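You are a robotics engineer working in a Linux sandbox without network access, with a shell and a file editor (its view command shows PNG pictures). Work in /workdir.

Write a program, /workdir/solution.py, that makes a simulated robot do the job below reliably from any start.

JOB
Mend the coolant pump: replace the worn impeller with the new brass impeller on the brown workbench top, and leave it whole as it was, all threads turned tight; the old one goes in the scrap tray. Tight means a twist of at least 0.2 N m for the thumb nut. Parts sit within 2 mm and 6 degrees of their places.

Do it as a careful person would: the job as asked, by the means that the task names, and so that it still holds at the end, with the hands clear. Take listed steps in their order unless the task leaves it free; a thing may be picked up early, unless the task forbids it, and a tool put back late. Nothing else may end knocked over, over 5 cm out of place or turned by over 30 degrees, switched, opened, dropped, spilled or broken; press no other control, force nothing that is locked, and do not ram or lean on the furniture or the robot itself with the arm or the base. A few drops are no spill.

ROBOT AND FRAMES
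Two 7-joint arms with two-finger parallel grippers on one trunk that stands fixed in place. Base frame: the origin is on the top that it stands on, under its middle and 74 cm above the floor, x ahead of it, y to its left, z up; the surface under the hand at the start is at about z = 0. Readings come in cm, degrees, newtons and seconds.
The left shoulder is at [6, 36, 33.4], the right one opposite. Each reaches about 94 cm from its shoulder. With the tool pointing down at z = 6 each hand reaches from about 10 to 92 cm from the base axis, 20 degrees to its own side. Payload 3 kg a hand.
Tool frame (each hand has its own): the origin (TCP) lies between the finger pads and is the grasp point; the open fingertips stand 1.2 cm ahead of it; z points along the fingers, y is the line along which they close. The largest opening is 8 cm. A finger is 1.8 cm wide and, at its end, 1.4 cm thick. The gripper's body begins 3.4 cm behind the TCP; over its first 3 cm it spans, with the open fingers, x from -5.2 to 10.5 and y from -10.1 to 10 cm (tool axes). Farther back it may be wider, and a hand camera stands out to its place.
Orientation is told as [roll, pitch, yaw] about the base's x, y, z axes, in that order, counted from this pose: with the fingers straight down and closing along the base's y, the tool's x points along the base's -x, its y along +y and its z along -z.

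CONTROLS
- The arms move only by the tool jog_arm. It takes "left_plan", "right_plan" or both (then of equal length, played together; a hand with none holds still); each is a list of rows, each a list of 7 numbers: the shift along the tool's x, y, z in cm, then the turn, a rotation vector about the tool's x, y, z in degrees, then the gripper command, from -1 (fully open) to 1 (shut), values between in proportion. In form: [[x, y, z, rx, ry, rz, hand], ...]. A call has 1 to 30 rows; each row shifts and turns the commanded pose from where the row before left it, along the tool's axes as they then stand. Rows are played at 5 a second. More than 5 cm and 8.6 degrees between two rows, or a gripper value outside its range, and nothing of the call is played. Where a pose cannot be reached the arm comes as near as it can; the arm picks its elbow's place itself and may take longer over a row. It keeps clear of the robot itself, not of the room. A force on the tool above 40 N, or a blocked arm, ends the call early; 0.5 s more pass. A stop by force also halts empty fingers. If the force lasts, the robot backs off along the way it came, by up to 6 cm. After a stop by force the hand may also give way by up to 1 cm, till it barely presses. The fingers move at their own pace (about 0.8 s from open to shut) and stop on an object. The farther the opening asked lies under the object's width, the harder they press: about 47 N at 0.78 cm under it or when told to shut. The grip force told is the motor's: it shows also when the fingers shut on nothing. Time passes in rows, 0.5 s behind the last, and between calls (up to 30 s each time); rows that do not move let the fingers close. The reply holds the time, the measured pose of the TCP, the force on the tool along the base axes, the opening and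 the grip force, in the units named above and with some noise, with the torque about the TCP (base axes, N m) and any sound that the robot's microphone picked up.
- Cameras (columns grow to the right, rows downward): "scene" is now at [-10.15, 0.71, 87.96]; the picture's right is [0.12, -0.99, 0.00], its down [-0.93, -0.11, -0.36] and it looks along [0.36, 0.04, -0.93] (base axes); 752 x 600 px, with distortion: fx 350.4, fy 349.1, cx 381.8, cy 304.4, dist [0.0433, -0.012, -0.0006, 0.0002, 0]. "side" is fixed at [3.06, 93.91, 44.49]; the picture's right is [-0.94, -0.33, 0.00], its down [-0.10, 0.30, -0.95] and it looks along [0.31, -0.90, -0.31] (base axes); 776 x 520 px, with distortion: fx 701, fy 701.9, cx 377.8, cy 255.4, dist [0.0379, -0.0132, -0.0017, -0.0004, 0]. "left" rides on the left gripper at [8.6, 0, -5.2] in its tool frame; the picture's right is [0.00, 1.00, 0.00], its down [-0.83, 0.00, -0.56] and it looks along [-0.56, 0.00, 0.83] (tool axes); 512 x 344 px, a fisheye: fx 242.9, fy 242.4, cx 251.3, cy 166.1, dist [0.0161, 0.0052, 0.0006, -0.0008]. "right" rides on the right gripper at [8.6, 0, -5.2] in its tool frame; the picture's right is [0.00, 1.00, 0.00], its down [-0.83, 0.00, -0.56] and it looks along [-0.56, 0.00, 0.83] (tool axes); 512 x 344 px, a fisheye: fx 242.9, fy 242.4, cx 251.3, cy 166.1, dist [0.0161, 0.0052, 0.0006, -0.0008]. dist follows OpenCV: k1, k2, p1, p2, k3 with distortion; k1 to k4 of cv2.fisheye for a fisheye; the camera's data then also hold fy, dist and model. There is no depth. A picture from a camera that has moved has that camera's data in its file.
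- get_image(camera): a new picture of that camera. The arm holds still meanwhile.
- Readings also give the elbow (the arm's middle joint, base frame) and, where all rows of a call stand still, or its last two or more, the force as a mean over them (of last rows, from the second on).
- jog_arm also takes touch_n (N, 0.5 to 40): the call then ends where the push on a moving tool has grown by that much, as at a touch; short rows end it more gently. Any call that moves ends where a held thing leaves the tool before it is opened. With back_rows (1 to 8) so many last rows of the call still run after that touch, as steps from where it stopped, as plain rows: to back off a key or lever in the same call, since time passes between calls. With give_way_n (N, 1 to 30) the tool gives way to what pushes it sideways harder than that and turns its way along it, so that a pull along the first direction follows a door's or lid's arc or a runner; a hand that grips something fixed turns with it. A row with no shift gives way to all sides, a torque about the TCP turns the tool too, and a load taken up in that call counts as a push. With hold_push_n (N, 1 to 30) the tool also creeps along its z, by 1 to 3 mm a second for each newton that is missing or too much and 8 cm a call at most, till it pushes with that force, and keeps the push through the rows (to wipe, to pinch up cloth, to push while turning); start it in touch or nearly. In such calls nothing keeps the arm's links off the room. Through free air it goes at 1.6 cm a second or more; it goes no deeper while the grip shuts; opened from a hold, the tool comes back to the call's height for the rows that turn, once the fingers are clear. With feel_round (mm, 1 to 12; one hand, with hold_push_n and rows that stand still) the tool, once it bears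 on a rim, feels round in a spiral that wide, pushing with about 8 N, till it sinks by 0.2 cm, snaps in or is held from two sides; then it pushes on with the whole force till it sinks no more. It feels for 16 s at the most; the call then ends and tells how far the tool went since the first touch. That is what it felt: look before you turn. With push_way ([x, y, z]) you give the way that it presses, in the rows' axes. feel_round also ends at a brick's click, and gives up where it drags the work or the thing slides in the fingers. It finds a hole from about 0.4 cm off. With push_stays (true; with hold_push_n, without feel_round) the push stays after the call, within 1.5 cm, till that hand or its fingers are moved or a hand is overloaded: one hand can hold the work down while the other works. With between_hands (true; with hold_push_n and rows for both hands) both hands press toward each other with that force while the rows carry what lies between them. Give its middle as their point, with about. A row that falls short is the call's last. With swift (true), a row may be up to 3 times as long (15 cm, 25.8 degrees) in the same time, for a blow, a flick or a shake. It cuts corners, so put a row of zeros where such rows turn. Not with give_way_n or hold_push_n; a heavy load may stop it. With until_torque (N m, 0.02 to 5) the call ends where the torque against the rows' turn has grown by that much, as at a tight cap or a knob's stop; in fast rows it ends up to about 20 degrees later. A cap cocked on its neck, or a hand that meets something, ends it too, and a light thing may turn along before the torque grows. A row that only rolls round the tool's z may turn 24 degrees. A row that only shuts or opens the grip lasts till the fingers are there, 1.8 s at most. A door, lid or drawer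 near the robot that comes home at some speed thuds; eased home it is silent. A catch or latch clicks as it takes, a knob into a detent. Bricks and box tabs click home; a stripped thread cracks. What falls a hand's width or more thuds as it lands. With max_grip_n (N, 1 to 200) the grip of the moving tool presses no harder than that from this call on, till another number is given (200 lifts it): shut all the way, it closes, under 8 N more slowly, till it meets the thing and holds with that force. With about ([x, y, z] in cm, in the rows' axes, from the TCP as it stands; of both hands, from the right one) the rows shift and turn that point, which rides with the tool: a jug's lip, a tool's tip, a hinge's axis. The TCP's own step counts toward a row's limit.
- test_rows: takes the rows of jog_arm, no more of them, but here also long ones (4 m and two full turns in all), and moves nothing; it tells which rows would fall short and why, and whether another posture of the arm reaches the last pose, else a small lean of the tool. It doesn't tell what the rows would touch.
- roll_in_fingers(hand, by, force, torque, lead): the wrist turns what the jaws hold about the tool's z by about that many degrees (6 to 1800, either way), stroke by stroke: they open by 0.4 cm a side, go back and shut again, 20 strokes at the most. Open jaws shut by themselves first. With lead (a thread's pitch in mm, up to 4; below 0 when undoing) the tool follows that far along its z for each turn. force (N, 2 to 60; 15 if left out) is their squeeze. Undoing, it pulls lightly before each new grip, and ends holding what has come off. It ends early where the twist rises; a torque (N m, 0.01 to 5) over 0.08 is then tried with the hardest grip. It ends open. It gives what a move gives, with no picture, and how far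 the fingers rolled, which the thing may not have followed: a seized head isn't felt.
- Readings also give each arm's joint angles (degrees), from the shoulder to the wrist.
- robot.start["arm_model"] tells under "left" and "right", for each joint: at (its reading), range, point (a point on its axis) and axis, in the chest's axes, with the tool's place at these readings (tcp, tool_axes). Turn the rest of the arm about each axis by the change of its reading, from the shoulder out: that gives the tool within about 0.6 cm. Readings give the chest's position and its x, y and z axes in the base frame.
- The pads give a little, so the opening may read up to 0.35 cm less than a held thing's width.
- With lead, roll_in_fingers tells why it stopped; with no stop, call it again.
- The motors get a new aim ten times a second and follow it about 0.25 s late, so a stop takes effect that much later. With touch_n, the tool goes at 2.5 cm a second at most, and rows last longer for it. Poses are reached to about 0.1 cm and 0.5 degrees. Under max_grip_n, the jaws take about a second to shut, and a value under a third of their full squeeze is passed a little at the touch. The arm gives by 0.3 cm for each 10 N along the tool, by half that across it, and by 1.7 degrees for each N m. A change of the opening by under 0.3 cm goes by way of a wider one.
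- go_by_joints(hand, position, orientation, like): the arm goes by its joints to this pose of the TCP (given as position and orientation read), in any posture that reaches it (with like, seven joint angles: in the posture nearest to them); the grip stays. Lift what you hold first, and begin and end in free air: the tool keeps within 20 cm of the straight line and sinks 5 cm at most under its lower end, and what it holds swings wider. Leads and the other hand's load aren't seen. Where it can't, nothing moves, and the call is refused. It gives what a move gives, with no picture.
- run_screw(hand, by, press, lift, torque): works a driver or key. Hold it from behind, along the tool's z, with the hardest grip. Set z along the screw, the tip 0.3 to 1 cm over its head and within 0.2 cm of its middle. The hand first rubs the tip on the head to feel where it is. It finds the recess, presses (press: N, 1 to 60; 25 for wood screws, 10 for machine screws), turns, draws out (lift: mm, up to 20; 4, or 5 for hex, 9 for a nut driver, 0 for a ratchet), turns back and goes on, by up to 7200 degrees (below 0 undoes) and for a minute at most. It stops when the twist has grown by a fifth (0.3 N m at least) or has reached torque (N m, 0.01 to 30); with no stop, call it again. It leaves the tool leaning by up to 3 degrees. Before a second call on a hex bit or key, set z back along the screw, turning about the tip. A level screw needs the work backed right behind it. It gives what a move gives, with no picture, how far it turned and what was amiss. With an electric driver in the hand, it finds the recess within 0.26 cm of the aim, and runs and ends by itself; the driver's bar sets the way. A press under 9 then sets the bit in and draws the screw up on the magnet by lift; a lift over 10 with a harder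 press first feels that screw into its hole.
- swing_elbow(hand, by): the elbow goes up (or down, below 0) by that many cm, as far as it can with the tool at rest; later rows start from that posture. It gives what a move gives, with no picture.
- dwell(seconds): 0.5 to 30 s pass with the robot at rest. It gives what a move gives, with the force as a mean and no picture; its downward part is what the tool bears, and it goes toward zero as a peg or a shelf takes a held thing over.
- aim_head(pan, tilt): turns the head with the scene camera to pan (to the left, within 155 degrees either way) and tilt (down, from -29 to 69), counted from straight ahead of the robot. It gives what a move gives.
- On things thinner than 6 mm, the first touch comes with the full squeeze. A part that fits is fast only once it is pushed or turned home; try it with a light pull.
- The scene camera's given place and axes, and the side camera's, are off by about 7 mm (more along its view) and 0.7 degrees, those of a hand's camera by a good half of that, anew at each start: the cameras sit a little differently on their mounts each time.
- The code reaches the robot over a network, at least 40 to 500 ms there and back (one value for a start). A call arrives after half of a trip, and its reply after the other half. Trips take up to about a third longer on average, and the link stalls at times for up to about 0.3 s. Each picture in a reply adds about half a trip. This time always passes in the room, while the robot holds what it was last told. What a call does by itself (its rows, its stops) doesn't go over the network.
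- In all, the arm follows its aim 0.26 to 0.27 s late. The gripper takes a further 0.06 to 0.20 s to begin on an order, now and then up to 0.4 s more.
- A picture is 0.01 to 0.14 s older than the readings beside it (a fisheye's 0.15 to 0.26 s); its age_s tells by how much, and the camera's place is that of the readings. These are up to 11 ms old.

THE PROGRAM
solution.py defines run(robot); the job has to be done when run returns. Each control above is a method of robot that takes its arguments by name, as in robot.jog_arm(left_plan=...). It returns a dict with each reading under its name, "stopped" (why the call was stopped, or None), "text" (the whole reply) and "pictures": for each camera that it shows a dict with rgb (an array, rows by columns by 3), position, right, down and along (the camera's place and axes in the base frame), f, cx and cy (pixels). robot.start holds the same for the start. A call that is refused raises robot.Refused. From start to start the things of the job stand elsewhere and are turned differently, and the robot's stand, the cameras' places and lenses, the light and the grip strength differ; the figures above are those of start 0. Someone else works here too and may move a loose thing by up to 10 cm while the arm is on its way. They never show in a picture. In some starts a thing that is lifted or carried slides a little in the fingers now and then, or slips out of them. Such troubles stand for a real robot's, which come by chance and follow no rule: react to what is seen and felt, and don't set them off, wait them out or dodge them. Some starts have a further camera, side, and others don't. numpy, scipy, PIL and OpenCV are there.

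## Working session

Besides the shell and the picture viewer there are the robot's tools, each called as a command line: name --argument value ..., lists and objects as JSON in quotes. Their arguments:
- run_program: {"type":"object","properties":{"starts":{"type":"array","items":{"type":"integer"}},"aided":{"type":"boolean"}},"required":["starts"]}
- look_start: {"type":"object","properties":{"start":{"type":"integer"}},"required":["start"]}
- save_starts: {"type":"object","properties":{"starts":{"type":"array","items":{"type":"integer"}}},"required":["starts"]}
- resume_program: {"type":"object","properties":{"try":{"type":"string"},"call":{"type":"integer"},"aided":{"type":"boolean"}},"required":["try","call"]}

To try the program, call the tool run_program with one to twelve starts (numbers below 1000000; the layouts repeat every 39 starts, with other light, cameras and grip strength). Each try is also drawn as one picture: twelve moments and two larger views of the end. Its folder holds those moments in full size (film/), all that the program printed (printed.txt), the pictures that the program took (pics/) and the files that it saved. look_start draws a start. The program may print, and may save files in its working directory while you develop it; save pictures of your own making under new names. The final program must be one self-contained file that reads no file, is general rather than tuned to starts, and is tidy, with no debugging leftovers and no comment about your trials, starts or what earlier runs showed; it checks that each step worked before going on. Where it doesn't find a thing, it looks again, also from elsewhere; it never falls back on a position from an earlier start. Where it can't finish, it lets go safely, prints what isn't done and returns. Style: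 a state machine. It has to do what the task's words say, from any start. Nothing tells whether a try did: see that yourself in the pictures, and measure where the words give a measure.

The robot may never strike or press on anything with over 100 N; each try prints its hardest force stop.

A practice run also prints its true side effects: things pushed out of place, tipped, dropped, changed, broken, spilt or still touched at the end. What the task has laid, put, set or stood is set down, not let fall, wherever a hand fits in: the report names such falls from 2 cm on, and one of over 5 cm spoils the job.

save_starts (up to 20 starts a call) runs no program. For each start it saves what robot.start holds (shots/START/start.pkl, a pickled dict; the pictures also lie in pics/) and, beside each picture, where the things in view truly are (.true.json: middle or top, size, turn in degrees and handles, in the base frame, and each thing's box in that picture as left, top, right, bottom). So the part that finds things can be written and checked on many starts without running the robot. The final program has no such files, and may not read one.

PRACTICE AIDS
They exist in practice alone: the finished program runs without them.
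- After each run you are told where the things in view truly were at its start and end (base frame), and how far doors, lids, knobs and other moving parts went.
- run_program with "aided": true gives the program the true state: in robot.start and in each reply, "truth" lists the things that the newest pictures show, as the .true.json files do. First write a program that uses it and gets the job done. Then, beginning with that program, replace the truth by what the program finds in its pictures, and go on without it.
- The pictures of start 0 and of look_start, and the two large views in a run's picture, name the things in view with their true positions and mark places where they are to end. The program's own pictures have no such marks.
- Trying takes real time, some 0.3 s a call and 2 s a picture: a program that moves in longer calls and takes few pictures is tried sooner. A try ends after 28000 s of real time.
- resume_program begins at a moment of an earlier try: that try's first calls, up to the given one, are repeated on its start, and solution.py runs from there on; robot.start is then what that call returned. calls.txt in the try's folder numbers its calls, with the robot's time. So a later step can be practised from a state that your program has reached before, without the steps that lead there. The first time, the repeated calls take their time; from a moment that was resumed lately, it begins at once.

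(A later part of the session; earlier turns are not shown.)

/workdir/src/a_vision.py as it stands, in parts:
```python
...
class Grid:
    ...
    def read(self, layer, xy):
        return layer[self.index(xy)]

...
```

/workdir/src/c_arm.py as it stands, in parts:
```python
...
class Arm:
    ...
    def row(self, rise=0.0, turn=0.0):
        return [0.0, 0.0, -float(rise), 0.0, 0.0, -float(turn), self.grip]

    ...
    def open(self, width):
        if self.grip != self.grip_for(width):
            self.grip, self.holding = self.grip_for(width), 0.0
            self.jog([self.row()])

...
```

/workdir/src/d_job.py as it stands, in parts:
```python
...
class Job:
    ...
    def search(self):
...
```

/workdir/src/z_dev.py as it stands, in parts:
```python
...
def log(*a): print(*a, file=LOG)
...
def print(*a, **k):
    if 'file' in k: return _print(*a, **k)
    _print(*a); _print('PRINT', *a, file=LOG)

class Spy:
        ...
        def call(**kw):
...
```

View /workdir/runs/038_start36/film.png

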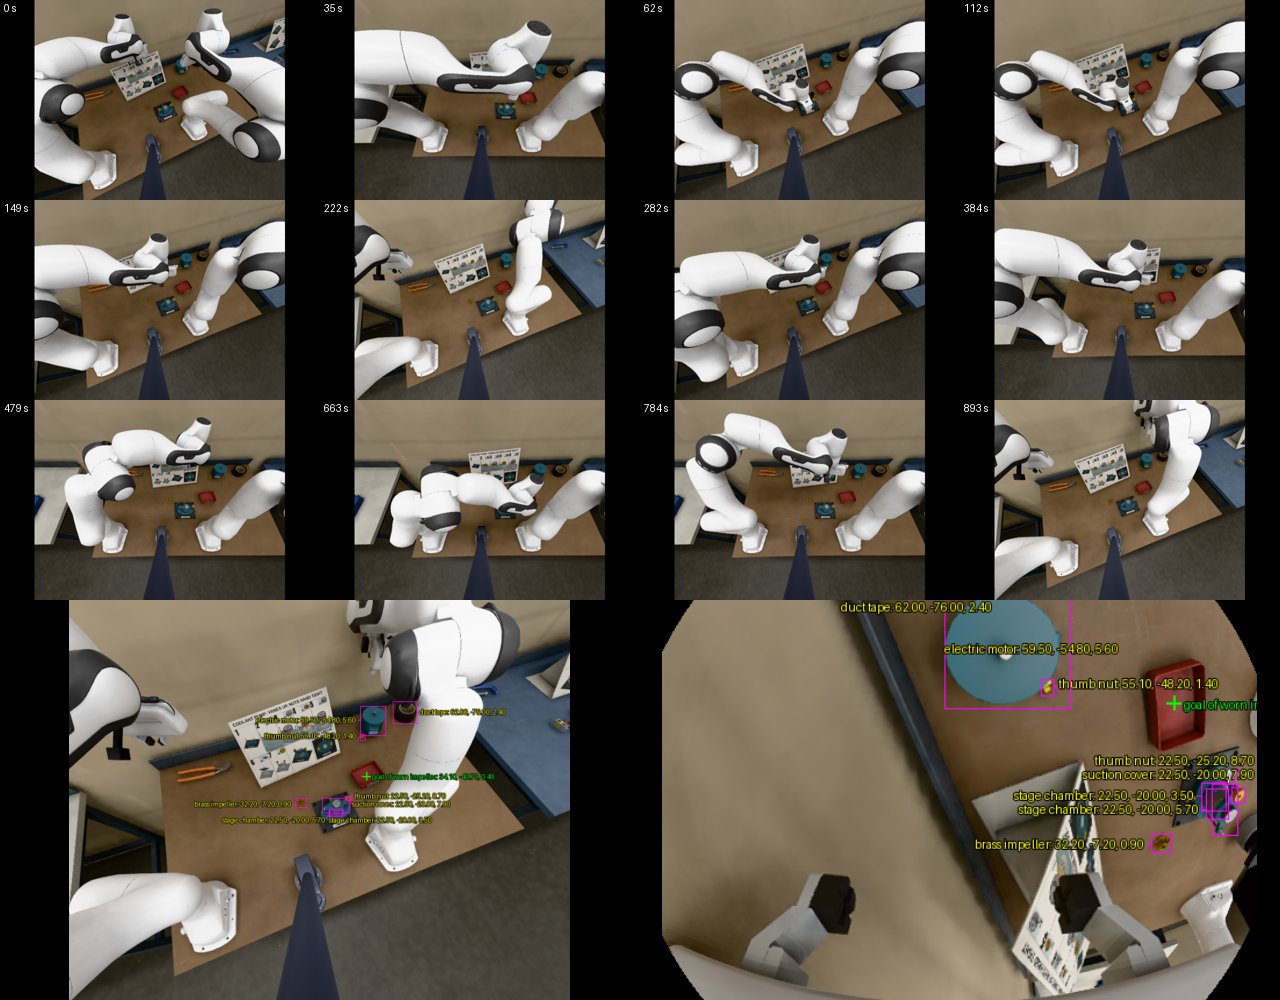

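```bash
cd /workdir; f=runs/038_start36/log.txt; grep "SIGHT" $f | cut -c1-130 | sed -n 1,34p; echo; f=runs/038_start38/log.txt; grep "^==\|PRINT\|TAKE\|SIGHT" $f | awk '$1!="SIGHT" || $3>0.5' | tail -32 | cut -c1-180;  n=$(grep -n "== STAND_UP" $f | head -1 | cut -d: -f1); sed -n "$((n-8)),$((n+6))p" $f | cut -c1-240; grep -A200 "== STAND_UP" $f | grep -o "row [0-9]*: [^;]*" | sort | uniq -c | sort -rn | head
```

```text
SIGHT 80 0.23 [33.25 -7.95  1.37] 90 lug 50 true ([22.5, -25.2, 8.7], 0, -90.0, 'err', np.float64(21.61))
SIGHT 80 0.25 [ 53.91 -47.     1.37] 140 lug -180 true ([55.1, -48.2, 1.4], 90, 112.0, 'err', np.float64(1.69))
SIGHT 80 0.04 [ 21.26 -26.92   6.92] 70 lug 0 true ([22.5, -25.2, 8.7], 0, -90.0, 'err', np.float64(2.77))
SIGHT 80 -0.37 [ 17.59 -27.99   0.93] 20 lug 0 true ([22.5, -25.2, 8.7], 0, -90.0, 'err', np.float64(9.6))
SIGHT 80 0.18 [ 28.01 -19.41   3.42] 80 lug 34 true ([22.5, -25.2, 8.7], 0, -90.0, 'err', np.float64(9.58))
SIGHT 103 0.18 [ 54.72 -48.68   1.  ] 50 lug 0 true ([55.1, -48.2, 1.4], 90, 112.0, 'err', np.float64(0.73))
SIGHT 103 0.28 [ 59.9  -77.28   2.17] 130 lug -180 true ([55.1, -48.2, 1.4], 90, 112.0, 'err', np.float64(29.48))
SIGHT 103 -0.28 [ 69.31 -37.19   3.  ] 50 lug 0 true ([55.1, -48.2, 1.4], 90, 112.0, 'err', np.float64(18.05))
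SIGHT 103 0.53 [ 60.24 -77.98   1.5 ] 130 lug -180 true ([55.1, -48.2, 1.4], 90, 112.0, 'err', np.float64(30.22))
SIGHT 103 -0.1 [ 70.17 -37.26   1.08] 50 lug 0 true ([55.1, -48.2, 1.4], 90, 112.0, 'err', np.float64(18.62))
SIGHT 115 0.22 [ 59.07 -77.56   1.33] 80 lug 1 true ([55.1, -48.2, 1.4], 90, 112.0, 'err', np.float64(29.63))
SIGHT 150 0.26 [32.01 -8.87  1.54] 110 lug 180 true ([22.5, -25.2, 8.7], 0, -90.0, 'err', np.float64(20.21))
SIGHT 150 0.47 [ 55.42 -48.65   1.02] 50 lug 0 true ([55.1, -48.2, 1.4], 90, 112.0, 'err', np.float64(0.68))
SIGHT 150 0.47 [ 55.44 -48.33   1.45] 130 lug 180 true ([55.1, -48.2, 1.4], 90, 112.0, 'err', np.float64(0.37))
SIGHT 150 0.22 [32.16 -7.13  2.26] 140 lug 180 true ([22.5, -25.2, 8.7], 0, -90.0, 'err', np.float64(21.47))
SIGHT 150 0.34 [ 53.46 -46.42   4.17] 30 lug 0 true ([55.1, -48.2, 1.4], 90, 112.0, 'err', np.float64(3.68))
SIGHT 169 0.22 [ 55.02 -48.5    1.12] 160 lug 180 true ([55.1, -48.2, 1.4], 90, 112.0, 'err', np.float64(0.42))
SIGHT 181 0.23 [ 54.93 -48.15   0.85] 180 lug 180 true ([55.1, -48.2, 1.4], 90, 112.0, 'err', np.float64(0.58))
SIGHT 204 0.16 [32.17 -5.62  1.37] 90 lug 180 true ([22.5, -25.2, 8.7], 0, -90.0, 'err', np.float64(23.04))
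SIGHT 204 0.19 [ 21.77 -27.26   6.59] 0 lug 0 true ([22.5, -25.2, 8.7], 0, -90.0, 'err', np.float64(3.04))
SIGHT 204 0.03 [ 22.88 -23.06  10.75] 0 lug 0 true ([22.5, -25.2, 8.7], 0, -90.0, 'err', np.float64(2.99))
SIGHT 204 0.19 [ 28.25 -18.86   3.25] 60 lug 0 true ([22.5, -25.2, 8.7], 0, -90.0, 'err', np.float64(10.15))
SIGHT 204 0.15 [33.38 -7.58  1.18] 70 lug 0 true ([22.5, -25.2, 8.7], 0, -90.0, 'err', np.float64(22.03))
SIGHT 216 0.31 [ 55.4  -48.38   1.18] 60 lug 0 true ([55.1, -48.2, 1.4], 90, 112.0, 'err', np.float64(0.41))
SIGHT 216 0.18 [ 54.97 -47.99   1.37] 60 lug 0 true ([55.1, -48.2, 1.4], 90, 112.0, 'err', np.float64(0.25))
SIGHT 216 0.44 [32.73 -7.6   1.93] 150 lug 180 true ([22.5, -25.2, 8.7], 0, -90.0, 'err', np.float64(21.46))
SIGHT 216 0.14 [ 28.   -19.9    3.42] 90 lug 0 true ([22.5, -25.2, 8.7], 0, -90.0, 'err', np.float64(9.29))
SIGHT 216 0.68 [32.8  -9.4   4.08] 150 lug 180 true ([22.5, -25.2, 8.7], 0, -90.0, 'err', np.float64(19.42))
SIGHT 228 -0.28 [31.55 -8.07  3.  ] 60 lug 0 true ([22.5, -25.2, 8.7], 0, -90.0, 'err', np.float64(20.2))
SIGHT 240 0.13 [33.9  -8.34  1.19] 70 lug 0 true ([22.5, -25.2, 8.7], 0, -90.0, 'err', np.float64(21.69))
SIGHT 253 0.23 [33.32 -5.8   1.37] 100 lug 180 true ([22.5, -25.2, 8.7], 0, -90.0, 'err', np.float64(23.39))
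SIGHT 253 0.21 [ 21.24 -26.91   6.92] 0 lug 0 true ([22.5, -25.2, 8.7], 0, -90.0, 'err', np.float64(2.78))
SIGHT 253 0.12 [ 23.28 -23.16  10.59] 0 lug 0 true ([22.5, -25.2, 8.7], 0, -90.0, 'err', np.float64(2.88))
SIGHT 253 0.14 [ 18.97 -28.97   4.08] 0 lug 0 true ([22.5, -25.2, 8.7], 0, -90.0, 'err', np.float64(6.93))

== SEARCH thumb nut call 725 t 1177.0 cpu 116
SIGHT 745 0.51 [4.07 9.9  1.25] 90 lug 180 true ([3.9, 9.9, 1.4], 90, 0.0, 'err', np.float64(0.23))
SIGHT 745 0.83 [ 32.17 -14.15   3.2 ] 40 lug 0 true ([33.7, -23.1, 8.8], 0, -12.0, 'err', np.float64(10.67))
SIGHT 745 0.58 [ 32.15 -14.17   3.17] 40 lug 0 true ([33.7, -23.1, 8.8], 0, -12.0, 'err', np.float64(10.67))
SIGHT 816 0.76 [ 32.17 -14.14   3.2 ] 40 lug 0 true ([33.7, -23.1, 8.8], 0, -12.0, 'err', np.float64(10.68))
SIGHT 816 0.72 [ 32.12 -14.07   3.17] 40 lug 0 true ([33.7, -23.1, 8.8], 0, -12.0, 'err', np.float64(10.76))
SIGHT 909 0.74 [ 35.67 -24.05   6.92] 0 lug 0 true ([33.7, -23.1, 8.8], 0, -12.0, 'err', np.float64(2.89))
SIGHT 909 0.57 [ 3.82 10.76  1.27] 90 lug 0 true ([3.9, 9.9, 1.4], 90, 0.0, 'err', np.float64(0.88))
== RETRIEVE thumb nut call 976 t 1620.4 cpu 208
PRINT retrieve: the fingers shut to 0.0 cm instead of 2.66 cm
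== SEARCH thumb nut call 1042 t 1663.7 cpu 210
SIGHT 1063 0.8 [ 32.21 -14.12   3.2 ] 40 lug 0 true ([33.7, -23.1, 8.8], 0, -12.0, 'err', np.float64(10.69))
SIGHT 1063 0.75 [ 32.15 -14.13   3.17] 40 lug 0 true ([33.7, -23.1, 8.8], 0, -12.0, 'err', np.float64(10.7))
SIGHT 1134 0.73 [ 32.17 -14.14   3.2 ] 40 lug 0 true ([33.7, -23.1, 8.8], 0, -12.0, 'err', np.float64(10.68))
SIGHT 1134 0.69 [ 32.15 -14.07   3.17] 40 lug 0 true ([33.7, -23.1, 8.8], 0, -12.0, 'err', np.float64(10.76))
SIGHT 1227 0.72 [ 35.7  -24.09   6.83] 0 lug 0 true ([33.7, -23.1, 8.8], 0, -12.0, 'err', np.float64(2.97))
SIGHT 1227 0.6 [ 4.07 10.76  1.18] 80 lug 0 true ([3.9, 9.9, 1.4], 90, 0.0, 'err', np.float64(0.91))
== RETRIEVE thumb nut call 1306 t 2126.5 cpu 302
TAKE right [ 3.91 10.51  1.66 69.8  20.   -0.1 ] [0.34 0.   0.56] [-0.88  0.34 -0.32] 2.61
== STAND_UP thumb nut call 1366 t 2177.3 cpu 303
PRINT stand_up: there is no room on the bench
== STAND_UP thumb nut call 1486 t 2177.3 cpu 304
PRINT stand_up: there is no room on the bench
== STAND_UP thumb nut call 1606 t 2177.3 cpu 306
PRINT stand_up: there is no room on the bench
== STAND_UP thumb nut call 1726 t 2177.3 cpu 307
PRINT stand_up: there is no room on the bench
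== STAND_UP thumb nut call 1846 t 2177.3 cpu 308
PRINT stand_up: there is no room on the bench
== STAND_UP thumb nut call 1966 t 2177.3 cpu 309
== GIVE_UP thumb nut call 1966 t 2177.3 cpu 309
PRINT Not done: the thumb nut is not on the pump; the worn impeller is not in the scrap tray; the thumb nuts are not known to be tight.
  1360 t2167.9 jog_20 touch=4 [3.91, 10.3, 4.1] [-0.3, 19.9, 70.0] F [-0.2, 0.3, -0.4] Tz 0.01 gap 3.85 0.0 el [8, -15, 58] J [81, 27, 10]  
  1361 t2168.7 jog_1  [3.98, 10.46, 4.1] [0.2, 19.9, 70.1] F [0.5, 0.3, -0.3] Tz 0.03 gap 3.85 0.1 el [8, -14, 58] J [80, 27, 10]  
  1362 t2169.7 jog_1  [3.88, 10.55, 4.21] [-0.1, 19.9, 69.6] F [0.1, -0.9, 0.3] Tz -0.06 gap 3.85 0.1 el [8, -15, 58] J [81, 27, 10]  
  1363 t2172.1 jog_9 touch=4 [3.91, 10.51, 1.66] [-0.1, 20.0, 69.8] F [0.0, -0.1, -0.2] Tz -0.02 gap 3.85 0.0 el [8, -13, 56] J [81, 30, 9]  
  1364 t2173.1 jog_1 max_g=60 [3.91, 10.51, 1.66] [-0.1, 20.0, 69.8] F [0.08, -0.1, 0.28] Tz -0.01 gap 2.61 46.1 el [8, -13, 56] J [81, 30, 9]  
TAKE right [ 3.91 10.51  1.66 69.8  20.   -0.1 ] [0.34 0.   0.56] [-0.88  0.34 -0.32] 2.61
  1365 t2176.5 jog_30  [3.89, 10.48, 9.5] [-0.1, 20.0, 69.7] F [0.1, 0.4, -0.6] Tz 0.0 gap 2.61 46.2 el [8, -18, 61] J [79, 19, 11]  right hand out of reach, approached as far as the arm can: row 14 (row 14: the arm would meet the robot's b
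  1366 t2177.3 jog_18  [3.88, 10.48, 9.48] [-0.1, 20.0, 69.8] F [0.2, -0.3, -0.3] Tz 0.0 gap 2.61 46.3 el [8, -18, 61] J [79, 19, 11]  right hand out of reach, approached as far as the arm can: row 1 (row 1: the arm would meet the robot's b
== STAND_UP thumb nut call 1366 t 2177.3 cpu 303
  1367 test 5 row 1 (row 1: the arm would meet the other arm; short by 4.1 cm and 0.0 degrees; another posture of the arm reaches the last pose)
  1368 test 10 row 1 (row 1: the arm would meet the other arm; short by 4.1 cm and 0.0 degrees; another posture of the arm reaches the last pose)
  1369 test 5 row 1, 5 (row 1: the arm would meet the other arm; short by 4.1 cm and 0.0 degrees; another posture of the arm reaches the last pose)
  1370 test 9 row 1, 9 (row 1: the arm would meet the other arm; short by 4.1 cm and 0.0 degrees; another posture of the arm reaches the last pose)
  1371 test 5 row 1, 5 (row 1: the arm would meet the other arm; short by 4.1 cm and 0.0 degrees; another posture of the arm reaches the last pose)
  1372 test 9 row 1, 9 (row 1: the arm would meet the other arm; short by 4.1 cm and 0.0 degrees; another posture of the arm reaches the last pose)
    721 row 1: the arm would meet the other arm
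      1 row 15: the arm would meet the other arm
```

```bash
cd /workdir; cat > dev/t32.py <<'EOF'
import re,glob,numpy as np
for f in sorted(glob.glob('/workdir/runs/0[23]*/log.txt')):
    L=open(f).read().split('\n')
    if any(l.startswith('DROP') for l in L): continue
    st=''; 
    for i,l in enumerate(L):
        if l.startswith('=='): st=l; k=i
        if 'has left the fingers' in l:
            mv=[m for m in L[k:i] if ' jog_' in m]; mv=[m for m in mv if 'STOP' in m or 'gap 0.0' in m][:1]
            if not mv: continue
            pos=eval(re.search(r'\[.*?\]',mv[0]).group()); row=re.search(r'row (\d+)',mv[0]); n=re.search(r'jog_(\d+)',mv[0]).group(1)
            nxt=[m for m in L[i:i+400] if m.startswith('SIGHT') and 'true (' in m and float(m.split()[2])>0.7][:1]
            tr=re.search(r'true \((\[.*?\]), (\d+)',nxt[0]) if nxt else None
            print(f[14:-8].ljust(12),re.sub(' call.*','',st[3:]).ljust(24),pos,row and row.group(1),'/',n,tr and (tr.group(1),tr.group(2),round(float(np.linalg.norm(np.array(eval(tr.group(1))[:2])-pos[:2])),1)))
EOF
python dev/t32.py
```

```text
033_start13  LIFT_OFF chamber         [22.37, -19.96, 8.43] 8 / 8 ('[18.0, -5.1, 1.3]', '0', 15.5)
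033_start13  RETRIEVE chamber         [22.49, -20.1, 13.56] None / 11 ('[18.0, -5.1, 1.3]', '0', 15.7)
033_start15  PARK impeller            [17.98, -15.09, 13.44] None / 14 ('[17.3, -19.7, 0.9]', '180', 4.7)
033_start17  PARK cover               [29.8, -3.0, 13.51] 9 / 11 ('[30.1, 3.0, 1.3]', '0', 6.0)
033_start17  FIT cover                [29.88, 3.1, 12.97] 7 / 28 ('[33.4, 0.0, 1.3]', '0', 4.7)
033_start2   PARK cover               [37.12, -7.94, 5.08] 19 / 22 ('[37.2, -8.0, 1.3]', '0', 0.1)
033_start2   FIT chamber              [30.45, -3.47, 13.65] 11 / 15 ('[34.9, 0.8, 1.3]', '0', 6.2)
033_start2   FIT cover                [27.66, -9.79, 13.61] 20 / 27 ('[20.5, 8.0, 1.3]', '0', 19.2)
033_start29  PARK worn impeller       [22.61, -24.96, 8.48] 2 / 21 ('[22.5, -25.0, 3.1]', '0', 0.1)
033_start29  FIT cover                [27.4, -12.18, 13.5] 10 / 15 ('[29.8, -8.1, 1.3]', '0', 4.7)
033_start36  FIT impeller             [23.1, 2.87, 13.29] 8 / 16 ('[23.1, 2.9, 0.9]', '0', 0.0)
033_start36  FIT cover                [22.93, -5.9, 13.52] 9 / 16 ('[23.2, -5.2, 1.3]', '0', 0.8)
033_start38  FIT chamber              [9.98, -17.7, 13.17] 7 / 16 ('[9.9, -17.9, 1.3]', '0', 0.2)
033_start38  FIT cover                [27.2, -23.92, 13.53] 19 / 27 ('[15.1, 3.6, 1.3]', '0', 30.1)
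033_start9   LIFT_OFF cover           [29.89, -19.61, 11.42] 6 / 6 ('[30.0, -19.5, 7.9]', '0', 0.2)
034_start53  PARK chamber             [29.45, -6.1, 13.35] 10 / 18 ('[27.5, -14.9, 5.7]', '0', 9.0)
034_start53  FIT thumb nut            [27.49, -18.75, 13.4] 14 / 15 ('[32.1, -3.0, 0.8]', '0', 16.4)
035_start59  PARK chamber             [24.91, -12.19, 13.57] 9 / 16 ('[27.5, -15.0, 3.5]', '0', 3.8)
035_start59  FIT cover                [33.12, 0.22, 13.31] 7 / 27 ('[32.7, 0.2, 1.3]', '0', 0.4)
035_start65  PARK thumb nut           [27.43, -20.38, 11.83] 1 / 10 ('[27.5, -20.2, 9.3]', '0', 0.2)
035_start65  PARK cover               [29.83, 0.07, 2.75] 22 / 22 ('[14.9, -16.1, 2.1]', '17', 22.0)
035_start65  FIT chamber              [39.96, -5.15, 13.24] 8 / 15 ('[39.6, -4.8, 1.3]', '0', 0.5)
035_start65  FIT cover                [37.8, 11.89, 13.52] 8 / 19 ('[38.1, 12.6, 1.3]', '0', 0.8)
035_start65  FIT cover                [38.2, 12.56, 13.22] 7 / 19 ('[37.8, 12.2, 1.3]', '0', 0.5)
035_start66  PARK thumb nut           [11.16, -10.99, 13.71] 8 / 8 ('[9.2, -10.2, 0.8]', '180', 2.1)
035_start67  FIT impeller             [16.48, -4.75, 13.13] 7 / 14 ('[16.8, -4.8, 0.9]', '0', 0.3)
035_start67  FIT impeller             [36.26, -3.47, 13.27] 11 / 18 ('[38.4, 1.7, 0.9]', '0', 5.6)
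038_start15  PARK thumb nut           [21.91, -15.31, 13.55] 12 / 30 ('[2.0, 5.6, 1.1]', '45', 28.9)
038_start17  PARK cover               [29.72, -4.38, 13.66] 8 / 11 ('[30.1, 3.1, 1.3]', '0', 7.5)
038_start29  PARK thumb nut           [12.79, -16.03, 13.51] 30 / 30 ('[13.3, -16.2, 0.8]', '0', 0.5)
038_start29  FIT cover                [25.95, -9.95, 13.25] 7 / 16 ('[25.9, -10.0, 1.3]', '0', 0.1)
038_start36  PARK thumb nut           [39.6, -18.87, 13.56] 10 / 11 None
038_start38  FIT thumb nut            [21.11, -8.2, 13.48] 10 / 14 ('[33.7, -23.1, 8.8]', '0', 19.5)
038_start53  PARK cover               [34.91, -0.01, 13.5] 13 / 13 ('[29.8, 18.0, 1.3]', '0', 18.7)
038_start59  FIT thumb nut            [18.08, -12.25, 13.35] 9 / 14 ('[16.0, -7.3, 0.8]', '0', 5.4)
038_start9   FIT impeller             [9.24, -8.17, 13.53] 8 / 30 ('[8.8, -8.3, 0.9]', '0', 0.5)
```

```bash
cd /workdir; ls; wc -l src/*.py solution.py; cat src/c_arm.py
```

```text
dev
my
pics
runs
shots
solution.py
src
start0
   529 src/a_vision.py
    97 src/b_bench.py
   296 src/c_arm.py
   868 src/d_job.py
   163 src/z_dev.py
  1945 solution.py
  3898 total
from b_bench import *
#---


# Moving

def tool_axes(pose):
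    """The tool's axes for a pose (x, y, z, yaw, lean, roll)."""
    return Rotation.from_euler('xyz', pose[:2:-1], degrees=True).as_matrix() @ np.diag([-1.0, 1.0, -1.0])


def upright(xy, z, yaw, lean=0.0):
    return np.r_[xy, z, yaw, lean, 0.0]


def into_tool(pose, lie):
    """A lie (a part's middle, its axis and the line through its lugs) in the tool's axes."""
    return (lie - np.outer([1, 0, 0], pose[:3])) @ tool_axes(pose)


def out_of_tool(pose, hold):
    return hold @ tool_axes(pose).T + np.outer([1, 0, 0], pose[:3])


class Arm:
    """One arm. Its moves swing about its base, and are counted from the pose that it reads."""

    def __init__(self, robot, side):
        self.robot, self.side = robot, side
        self.sign = 1 if side == 'right' else -1
        self.base = np.array([6.0, -36.0 * self.sign])
        self.reply = robot.start
        self.mount = np.zeros(6)
        self.squint = np.zeros(2)       # how far ahead and aside of its true place the camera sees a part under the hand
        self.hub = self.pose[:2]        # a place where the hand has room to turn
        self.grip = -1.0
        self.holding = 0.0              # the width of what it holds
        self.home = upright(self.pose[:2], HIGH, self.pose[3])
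        self.ready = self.base + 36 * heading(20 * self.sign)
        self.rest = self.ready          # where it waits while the other arm works

    def reading(self, name):
        return self.reply[f'{self.side}_{name}']

    @property
    def pose(self):
        position = np.array(self.reading('position'))
        roll, lean, yaw = self.reading('orientation')
        wound = self.azimuth(position[:2]) - self.sign * self.reading('joint angles')[6]
        return np.r_[position, wound + wrap(yaw - wound), lean, roll]

    @property
    def level_axes(self):
        return heading(self.pose[3] + np.array([0, 90]))

    def azimuth(self, xy):
        return bearing(xy - self.base)

    def spans(self, xy, farthest=EASY_REACH):
        return (length(xy - self.base) > REACH[0]) & (length(xy - self.base) < farthest)

    def winds_to(self, xy, yaw):
        """Whether the wrist has that yaw at that place."""
        return abs(self.sign * (self.azimuth(xy) - yaw) + 45) <= 150

    def suits(self, xy, yaw, lean):
        return self.winds_to(xy, yaw) & self.spans(xy + 0.36 * lean * heading(yaw), REACH[1])

    def strain(self, xy, yaw, lean):
        """How awkward a pose is: it is easier to lean the wrist towards the base than away from it."""
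        outward = lean * heading(yaw - self.azimuth(xy))[..., 0]
        wound = abs(yaw - self.easy_yaw(xy))
        return 0.004 * abs(lean) + 0.012 * np.maximum(outward, 0) + 0.001 * wound + 0.01 * np.maximum(wound - 120, 0)

    def easy_yaw(self, xy):
        return self.azimuth(xy) + 30 * self.sign

    def look(self):
        self.jog([self.row()])      # the picture is older than the readings, so the hand comes to rest first
        return View(self.robot.get_image(camera=self.side)['pictures'][self.side], self.mount)

    def row(self, rise=0.0, turn=0.0):
        return [0.0, 0.0, -float(rise), 0.0, 0.0, -float(turn), self.grip]

    def rows(self, start, goals, pace):
        """Rows from start through the goals, with at most pace cm to a row; fast legs are eased."""
        poses = [start]
        for goal in goals:
            begin, end = (np.r_[length(pose[:2] - self.base), self.azimuth(pose[:2]), pose[2:]] for pose in (poses[-1], goal))
            change = end - begin
            way = length([change[0], np.radians(change[1]) * max(begin[0], end[0]), change[2]])
            if goal is not goals[-1] and way < 0.4 and length(change[3:]) < 1:
                continue
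            count = max(1, int(np.ceil(max(way / pace, length(change[3:]) / max(2 * pace, 6)))))
            steps = np.ones(count)
            if 1 < pace < 5 and count > 1:
                steps = np.r_[0.5, steps, 0.5, 0.2]
            for radius, azimuth, *rest in begin + np.outer(np.cumsum(steps) / steps.sum(), change):
                poses.append(np.r_[self.base + radius * heading(azimuth), rest])
        rows = []
        for before, after in zip(poses, poses[1:]):
            back = tool_axes(before).T
            turn = Rotation.from_matrix(back @ tool_axes(after)).as_rotvec(degrees=True)
            rows.append(np.r_[back @ (after[:3] - before[:3]), turn, self.grip].tolist())
        return rows

    def note(self, reply, may_stop=False):
        """Take in the reply to a move; True if the move was stopped, where it may be."""
        self.reply, reason = reply, reply['stopped'] or ''
        gap = self.reading('finger_gap')
        if self.holding and gap < SHAFT_WIDTH + 0.1:
            self.open(SHAFT_WIDTH + 1)      # the fingers may have shut on the shaft or a stud
            raise Lost('the part has left the fingers')
        if self.holding and ('left the tool' in reason or gap < self.holding - 1.0):
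            self.holding = gap
            raise Slid('the part has slid in the fingers')
        if reason and not may_stop:
            raise Trouble(reason)
        return bool(reason)

    def jog(self, rows, **options):
        """Play rows. True if what they were to feel for ended them."""
        may_stop = bool(options.keys() & {'touch_n', 'until_torque', 'feel_round'})
        return any(self.note(self.robot.jog_arm(**{f'{self.side}_plan': rows[first:first + 30]}, **options), may_stop)
                   for first in range(0, len(rows), 30))

    def move(self, *goals):
        """Go through the goals; where that falls short, come back out."""
        start = self.pose
        self.jog(self.rows(start, goals, 4))
        miss = self.pose - goals[-1]
        if length(miss[:3]) > 1.0 or length(miss[3:]) > 4:
            self.jog(self.rows(self.pose, [goals[0] if len(goals) > 1 else start], 4))
            raise Short(f'the {self.side} hand does not get to {goals[-1][:4].round()}')

    def first_short(self, rows):
        """The number of rows that can be played before one falls short."""
        short = self.robot.test_rows(**{f'{self.side}_plan': rows}).get(f'{self.side} hand would fall short')
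        return int(re.search(r'\d+', short).group()) - 1 if short else len(rows)

    def routes(self, goal):
        """The ways over the things on the bench to above a goal: straight, or turning and rising at the hub."""
        level = np.clip(max(self.pose[2], goal[2]), CARRY, LOOKOUT)
        out, up, across, over = (np.r_[pose[:2], max(pose[2], z), pose[3:]] for pose, z in
                                 ((self.pose, CARRY), (self.pose, level), (goal, level), (goal, CARRY)))
        turned = upright(self.hub, max(up[2], across[2]), across[3])
        ways = [[up], [up, upright(self.hub, turned[2], up[3]), turned]]
        if out[2] < up[2] - 1:
            ways.append([out, upright(self.hub, out[2], out[3]), turned])
        for way in ways:
            rows = self.rows(self.pose, way + [across, over, goal], 20)[:30]
            if self.first_short(rows) == len(rows):
                yield way + [across, over]

    def reach_first(self, goals):
        """Go to above the first of some goals that is in reach, and return it; None if there is none."""
        self.unwind()
        for goal in goals:
            for way in self.routes(goal):
                with suppress(Short):
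                    self.move(*way)
                    return goal
        return None

    def travel(self, *goals):
        goal = self.reach_first(goals)
        if goal is None:
            raise Trouble(f'the {self.side} hand does not reach {goals[0][:4].round()}')
        return goal

    def obstacle(self, xy):
        """The way from a place to the robot's post or the other arm, whichever is nearer."""
        return min((-xy, self.base * [1, -1] - xy), key=length)

    def safe_yaw(self, xy):
        """A yaw that keeps the hand's camera away from the rest of the robot."""
        easy, obstacle = self.easy_yaw(xy), self.obstacle(xy)
        return easy if length(obstacle) > 24 else easy + np.clip(wrap(bearing(obstacle) - easy), -120, 120)

    def look_from(self, xy, z, yaw):
        """A view from over a place, or from as near to it as the hand gets."""
        xy = self.base + np.clip(length(xy - self.base), *REACH) * heading(self.azimuth(xy))
        away = -heading(bearing(self.obstacle(xy)))
        self.travel(*(upright(xy + back * away, z, turn) for turn in (yaw, self.safe_yaw(xy)) for back in range(0, 16, 3)))
        return self.look()

    def yaw_range(self, z):
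        """The yaws through which the hand can turn at a height under its present place."""
        *xy, height, yaw, _, _ = self.pose
        ends = []
        for step in (-12, 12):
            turns = [self.row(turn=step) for k in range(1, 30) if self.winds_to(np.array(xy), yaw + k * step)]
            free = self.first_short([self.row(rise=z - height)] + turns) - 1
            ends.append(yaw + step * (free if free == len(turns) else free - 0.5))
        if ends[1] - ends[0] < 40:
            raise Trouble('the hand has no room to turn')
        return ends

    def settle(self, goal):
        """Correct the pose by small steps until it reads right."""
        for _ in range(3):
            miss = goal - self.pose
            if length(miss[:2]) < 0.08 and abs(miss[2]) < 0.15 and length(miss[3:]) < 0.7:
                break
            self.jog(self.rows(self.pose, [self.pose + 0.7 * miss], 1))

    def lower(self, goal, pace):
        """Go down to a goal; True if something is touched on the way."""
        return self.jog(self.rows(self.pose, [goal], pace), touch_n=4)

    def approach(self, goal, clearance):
        """From above a goal, come to rest exactly that far over it."""
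        over = goal + [0, 0, clearance, 0, 0, 0]
        if self.pose[2] > over[2] + 0.3 and self.lower(over, 0.5):
            raise Trouble('something is in the way')
        self.settle(over)

    def rise(self, by, **options):
        self.jog(self.rows(self.pose, [self.pose + [0, 0, by, 0, 0, 0]], 0.6), **options)

    def press(self, count, turn=0.0):
        """Push down lightly for some rows, giving way to the sides, and turn if the part lets it."""
        limit = {'until_torque': 0.08} if turn else {}
        self.jog([self.row(turn=turn / count)] * count, hold_push_n=7, give_way_n=1.5, **limit)

    def feel_in(self):
        """Feel round with a held part that bears on a rim, until it sinks."""
        self.jog([self.row()] * 5, hold_push_n=8, feel_round=5)

    def is_fast(self):
        """Pull lightly; True if what is held does not come along."""
        self.jog([self.row(rise=0.35)] + [self.row()] * 3)
        fast = self.reading('mean force')[2] < -3.5
        if fast:
            self.jog([self.row(rise=-0.35)])
        return fast

    def turns(self, degrees, step=23.0, rise=0.0):
        """Rows that turn the hand about its axis."""
        count = max(1, int(np.ceil(abs(degrees) / step)))
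        return [self.row(rise / count, degrees / count)] * count

    @staticmethod
    def grip_for(width):
        return float(np.clip(1 - width / 4, -1, 1))

    def open(self, width):
        if self.grip != self.grip_for(width):
            self.grip, self.holding = self.grip_for(width), 0.0
            self.jog([self.row()])

    def close(self, width, force=FIRM, before=(), tolerance=0.3):
        """After some rows, shut the fingers on something that wide."""
        self.grip, self.holding = 1.0, 0.0
        self.jog([*before, self.row()], max_grip_n=force)
        gap = self.reading('finger_gap')
        if abs(gap - width) > tolerance:
            self.open(max(gap, width) + 1.4)
            raise Trouble(f'the fingers shut to {gap} cm instead of {width:.2f} cm')
        self.holding = gap

    def withdraw(self):
        """Go up over the hub, unless the hand is high already."""
        if self.pose[2] < HIGH - 1:
            self.travel(upright(self.hub, HIGH, self.easy_yaw(self.hub)))

    def swing_to(self, xy):
        """Go to a far place, high over everything."""
        self.withdraw()
        self.move(upright(xy, HIGH, self.easy_yaw(xy)))

    def swing_round(self, xy):
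        self.withdraw()
        self.reset_at(xy)

    def unwind(self):
        """Give the arm its usual posture again if the elbow has swung far out or the upper arm has twisted round."""
        aside = (self.reading('elbow')[:2] - self.base) @ heading(self.azimuth(self.pose[:2]) + 90)
        if self.pose[2] < HIGH - 1 and (abs(aside) > 22 or abs(self.reading('joint angles')[2]) > 95):
            self.jog(self.rows(self.pose, [np.r_[self.pose[:2], HIGH, self.pose[3:]]], 3))
            self.reset_at(self.hub)

    def reset_at(self, xy):
        """From high up, go to above a place by the joints, in the arm's usual posture."""
        start, end = self.azimuth(self.pose[:2]), self.azimuth(xy)
        for azimuth in np.linspace(start, end, int(abs(end - start) / 60) + 2)[1:].tolist():
            position = at_height(self.base + length(xy - self.base) * heading(azimuth), HIGH + 3)
            self.go_by_joints(position, [0, 0, azimuth], [self.sign * azimuth, 0, 0, 105, 0, 75, 0])

    def hold_out(self, position):
        """Point the fingers level at the other arm, whose fingers then lie crosswise to them."""
        yaw, wrist = (0, 3) if self.side == 'right' else (180, 93)
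        self.go_by_joints(position, [90, 45, yaw], [22, -14, 3, 144, 107, 71, wrist])

    def go_by_joints(self, position, orientation, like):
        self.note(self.robot.go_by_joints(hand=self.side, position=list(map(float, position)), orientation=orientation, like=like))
```

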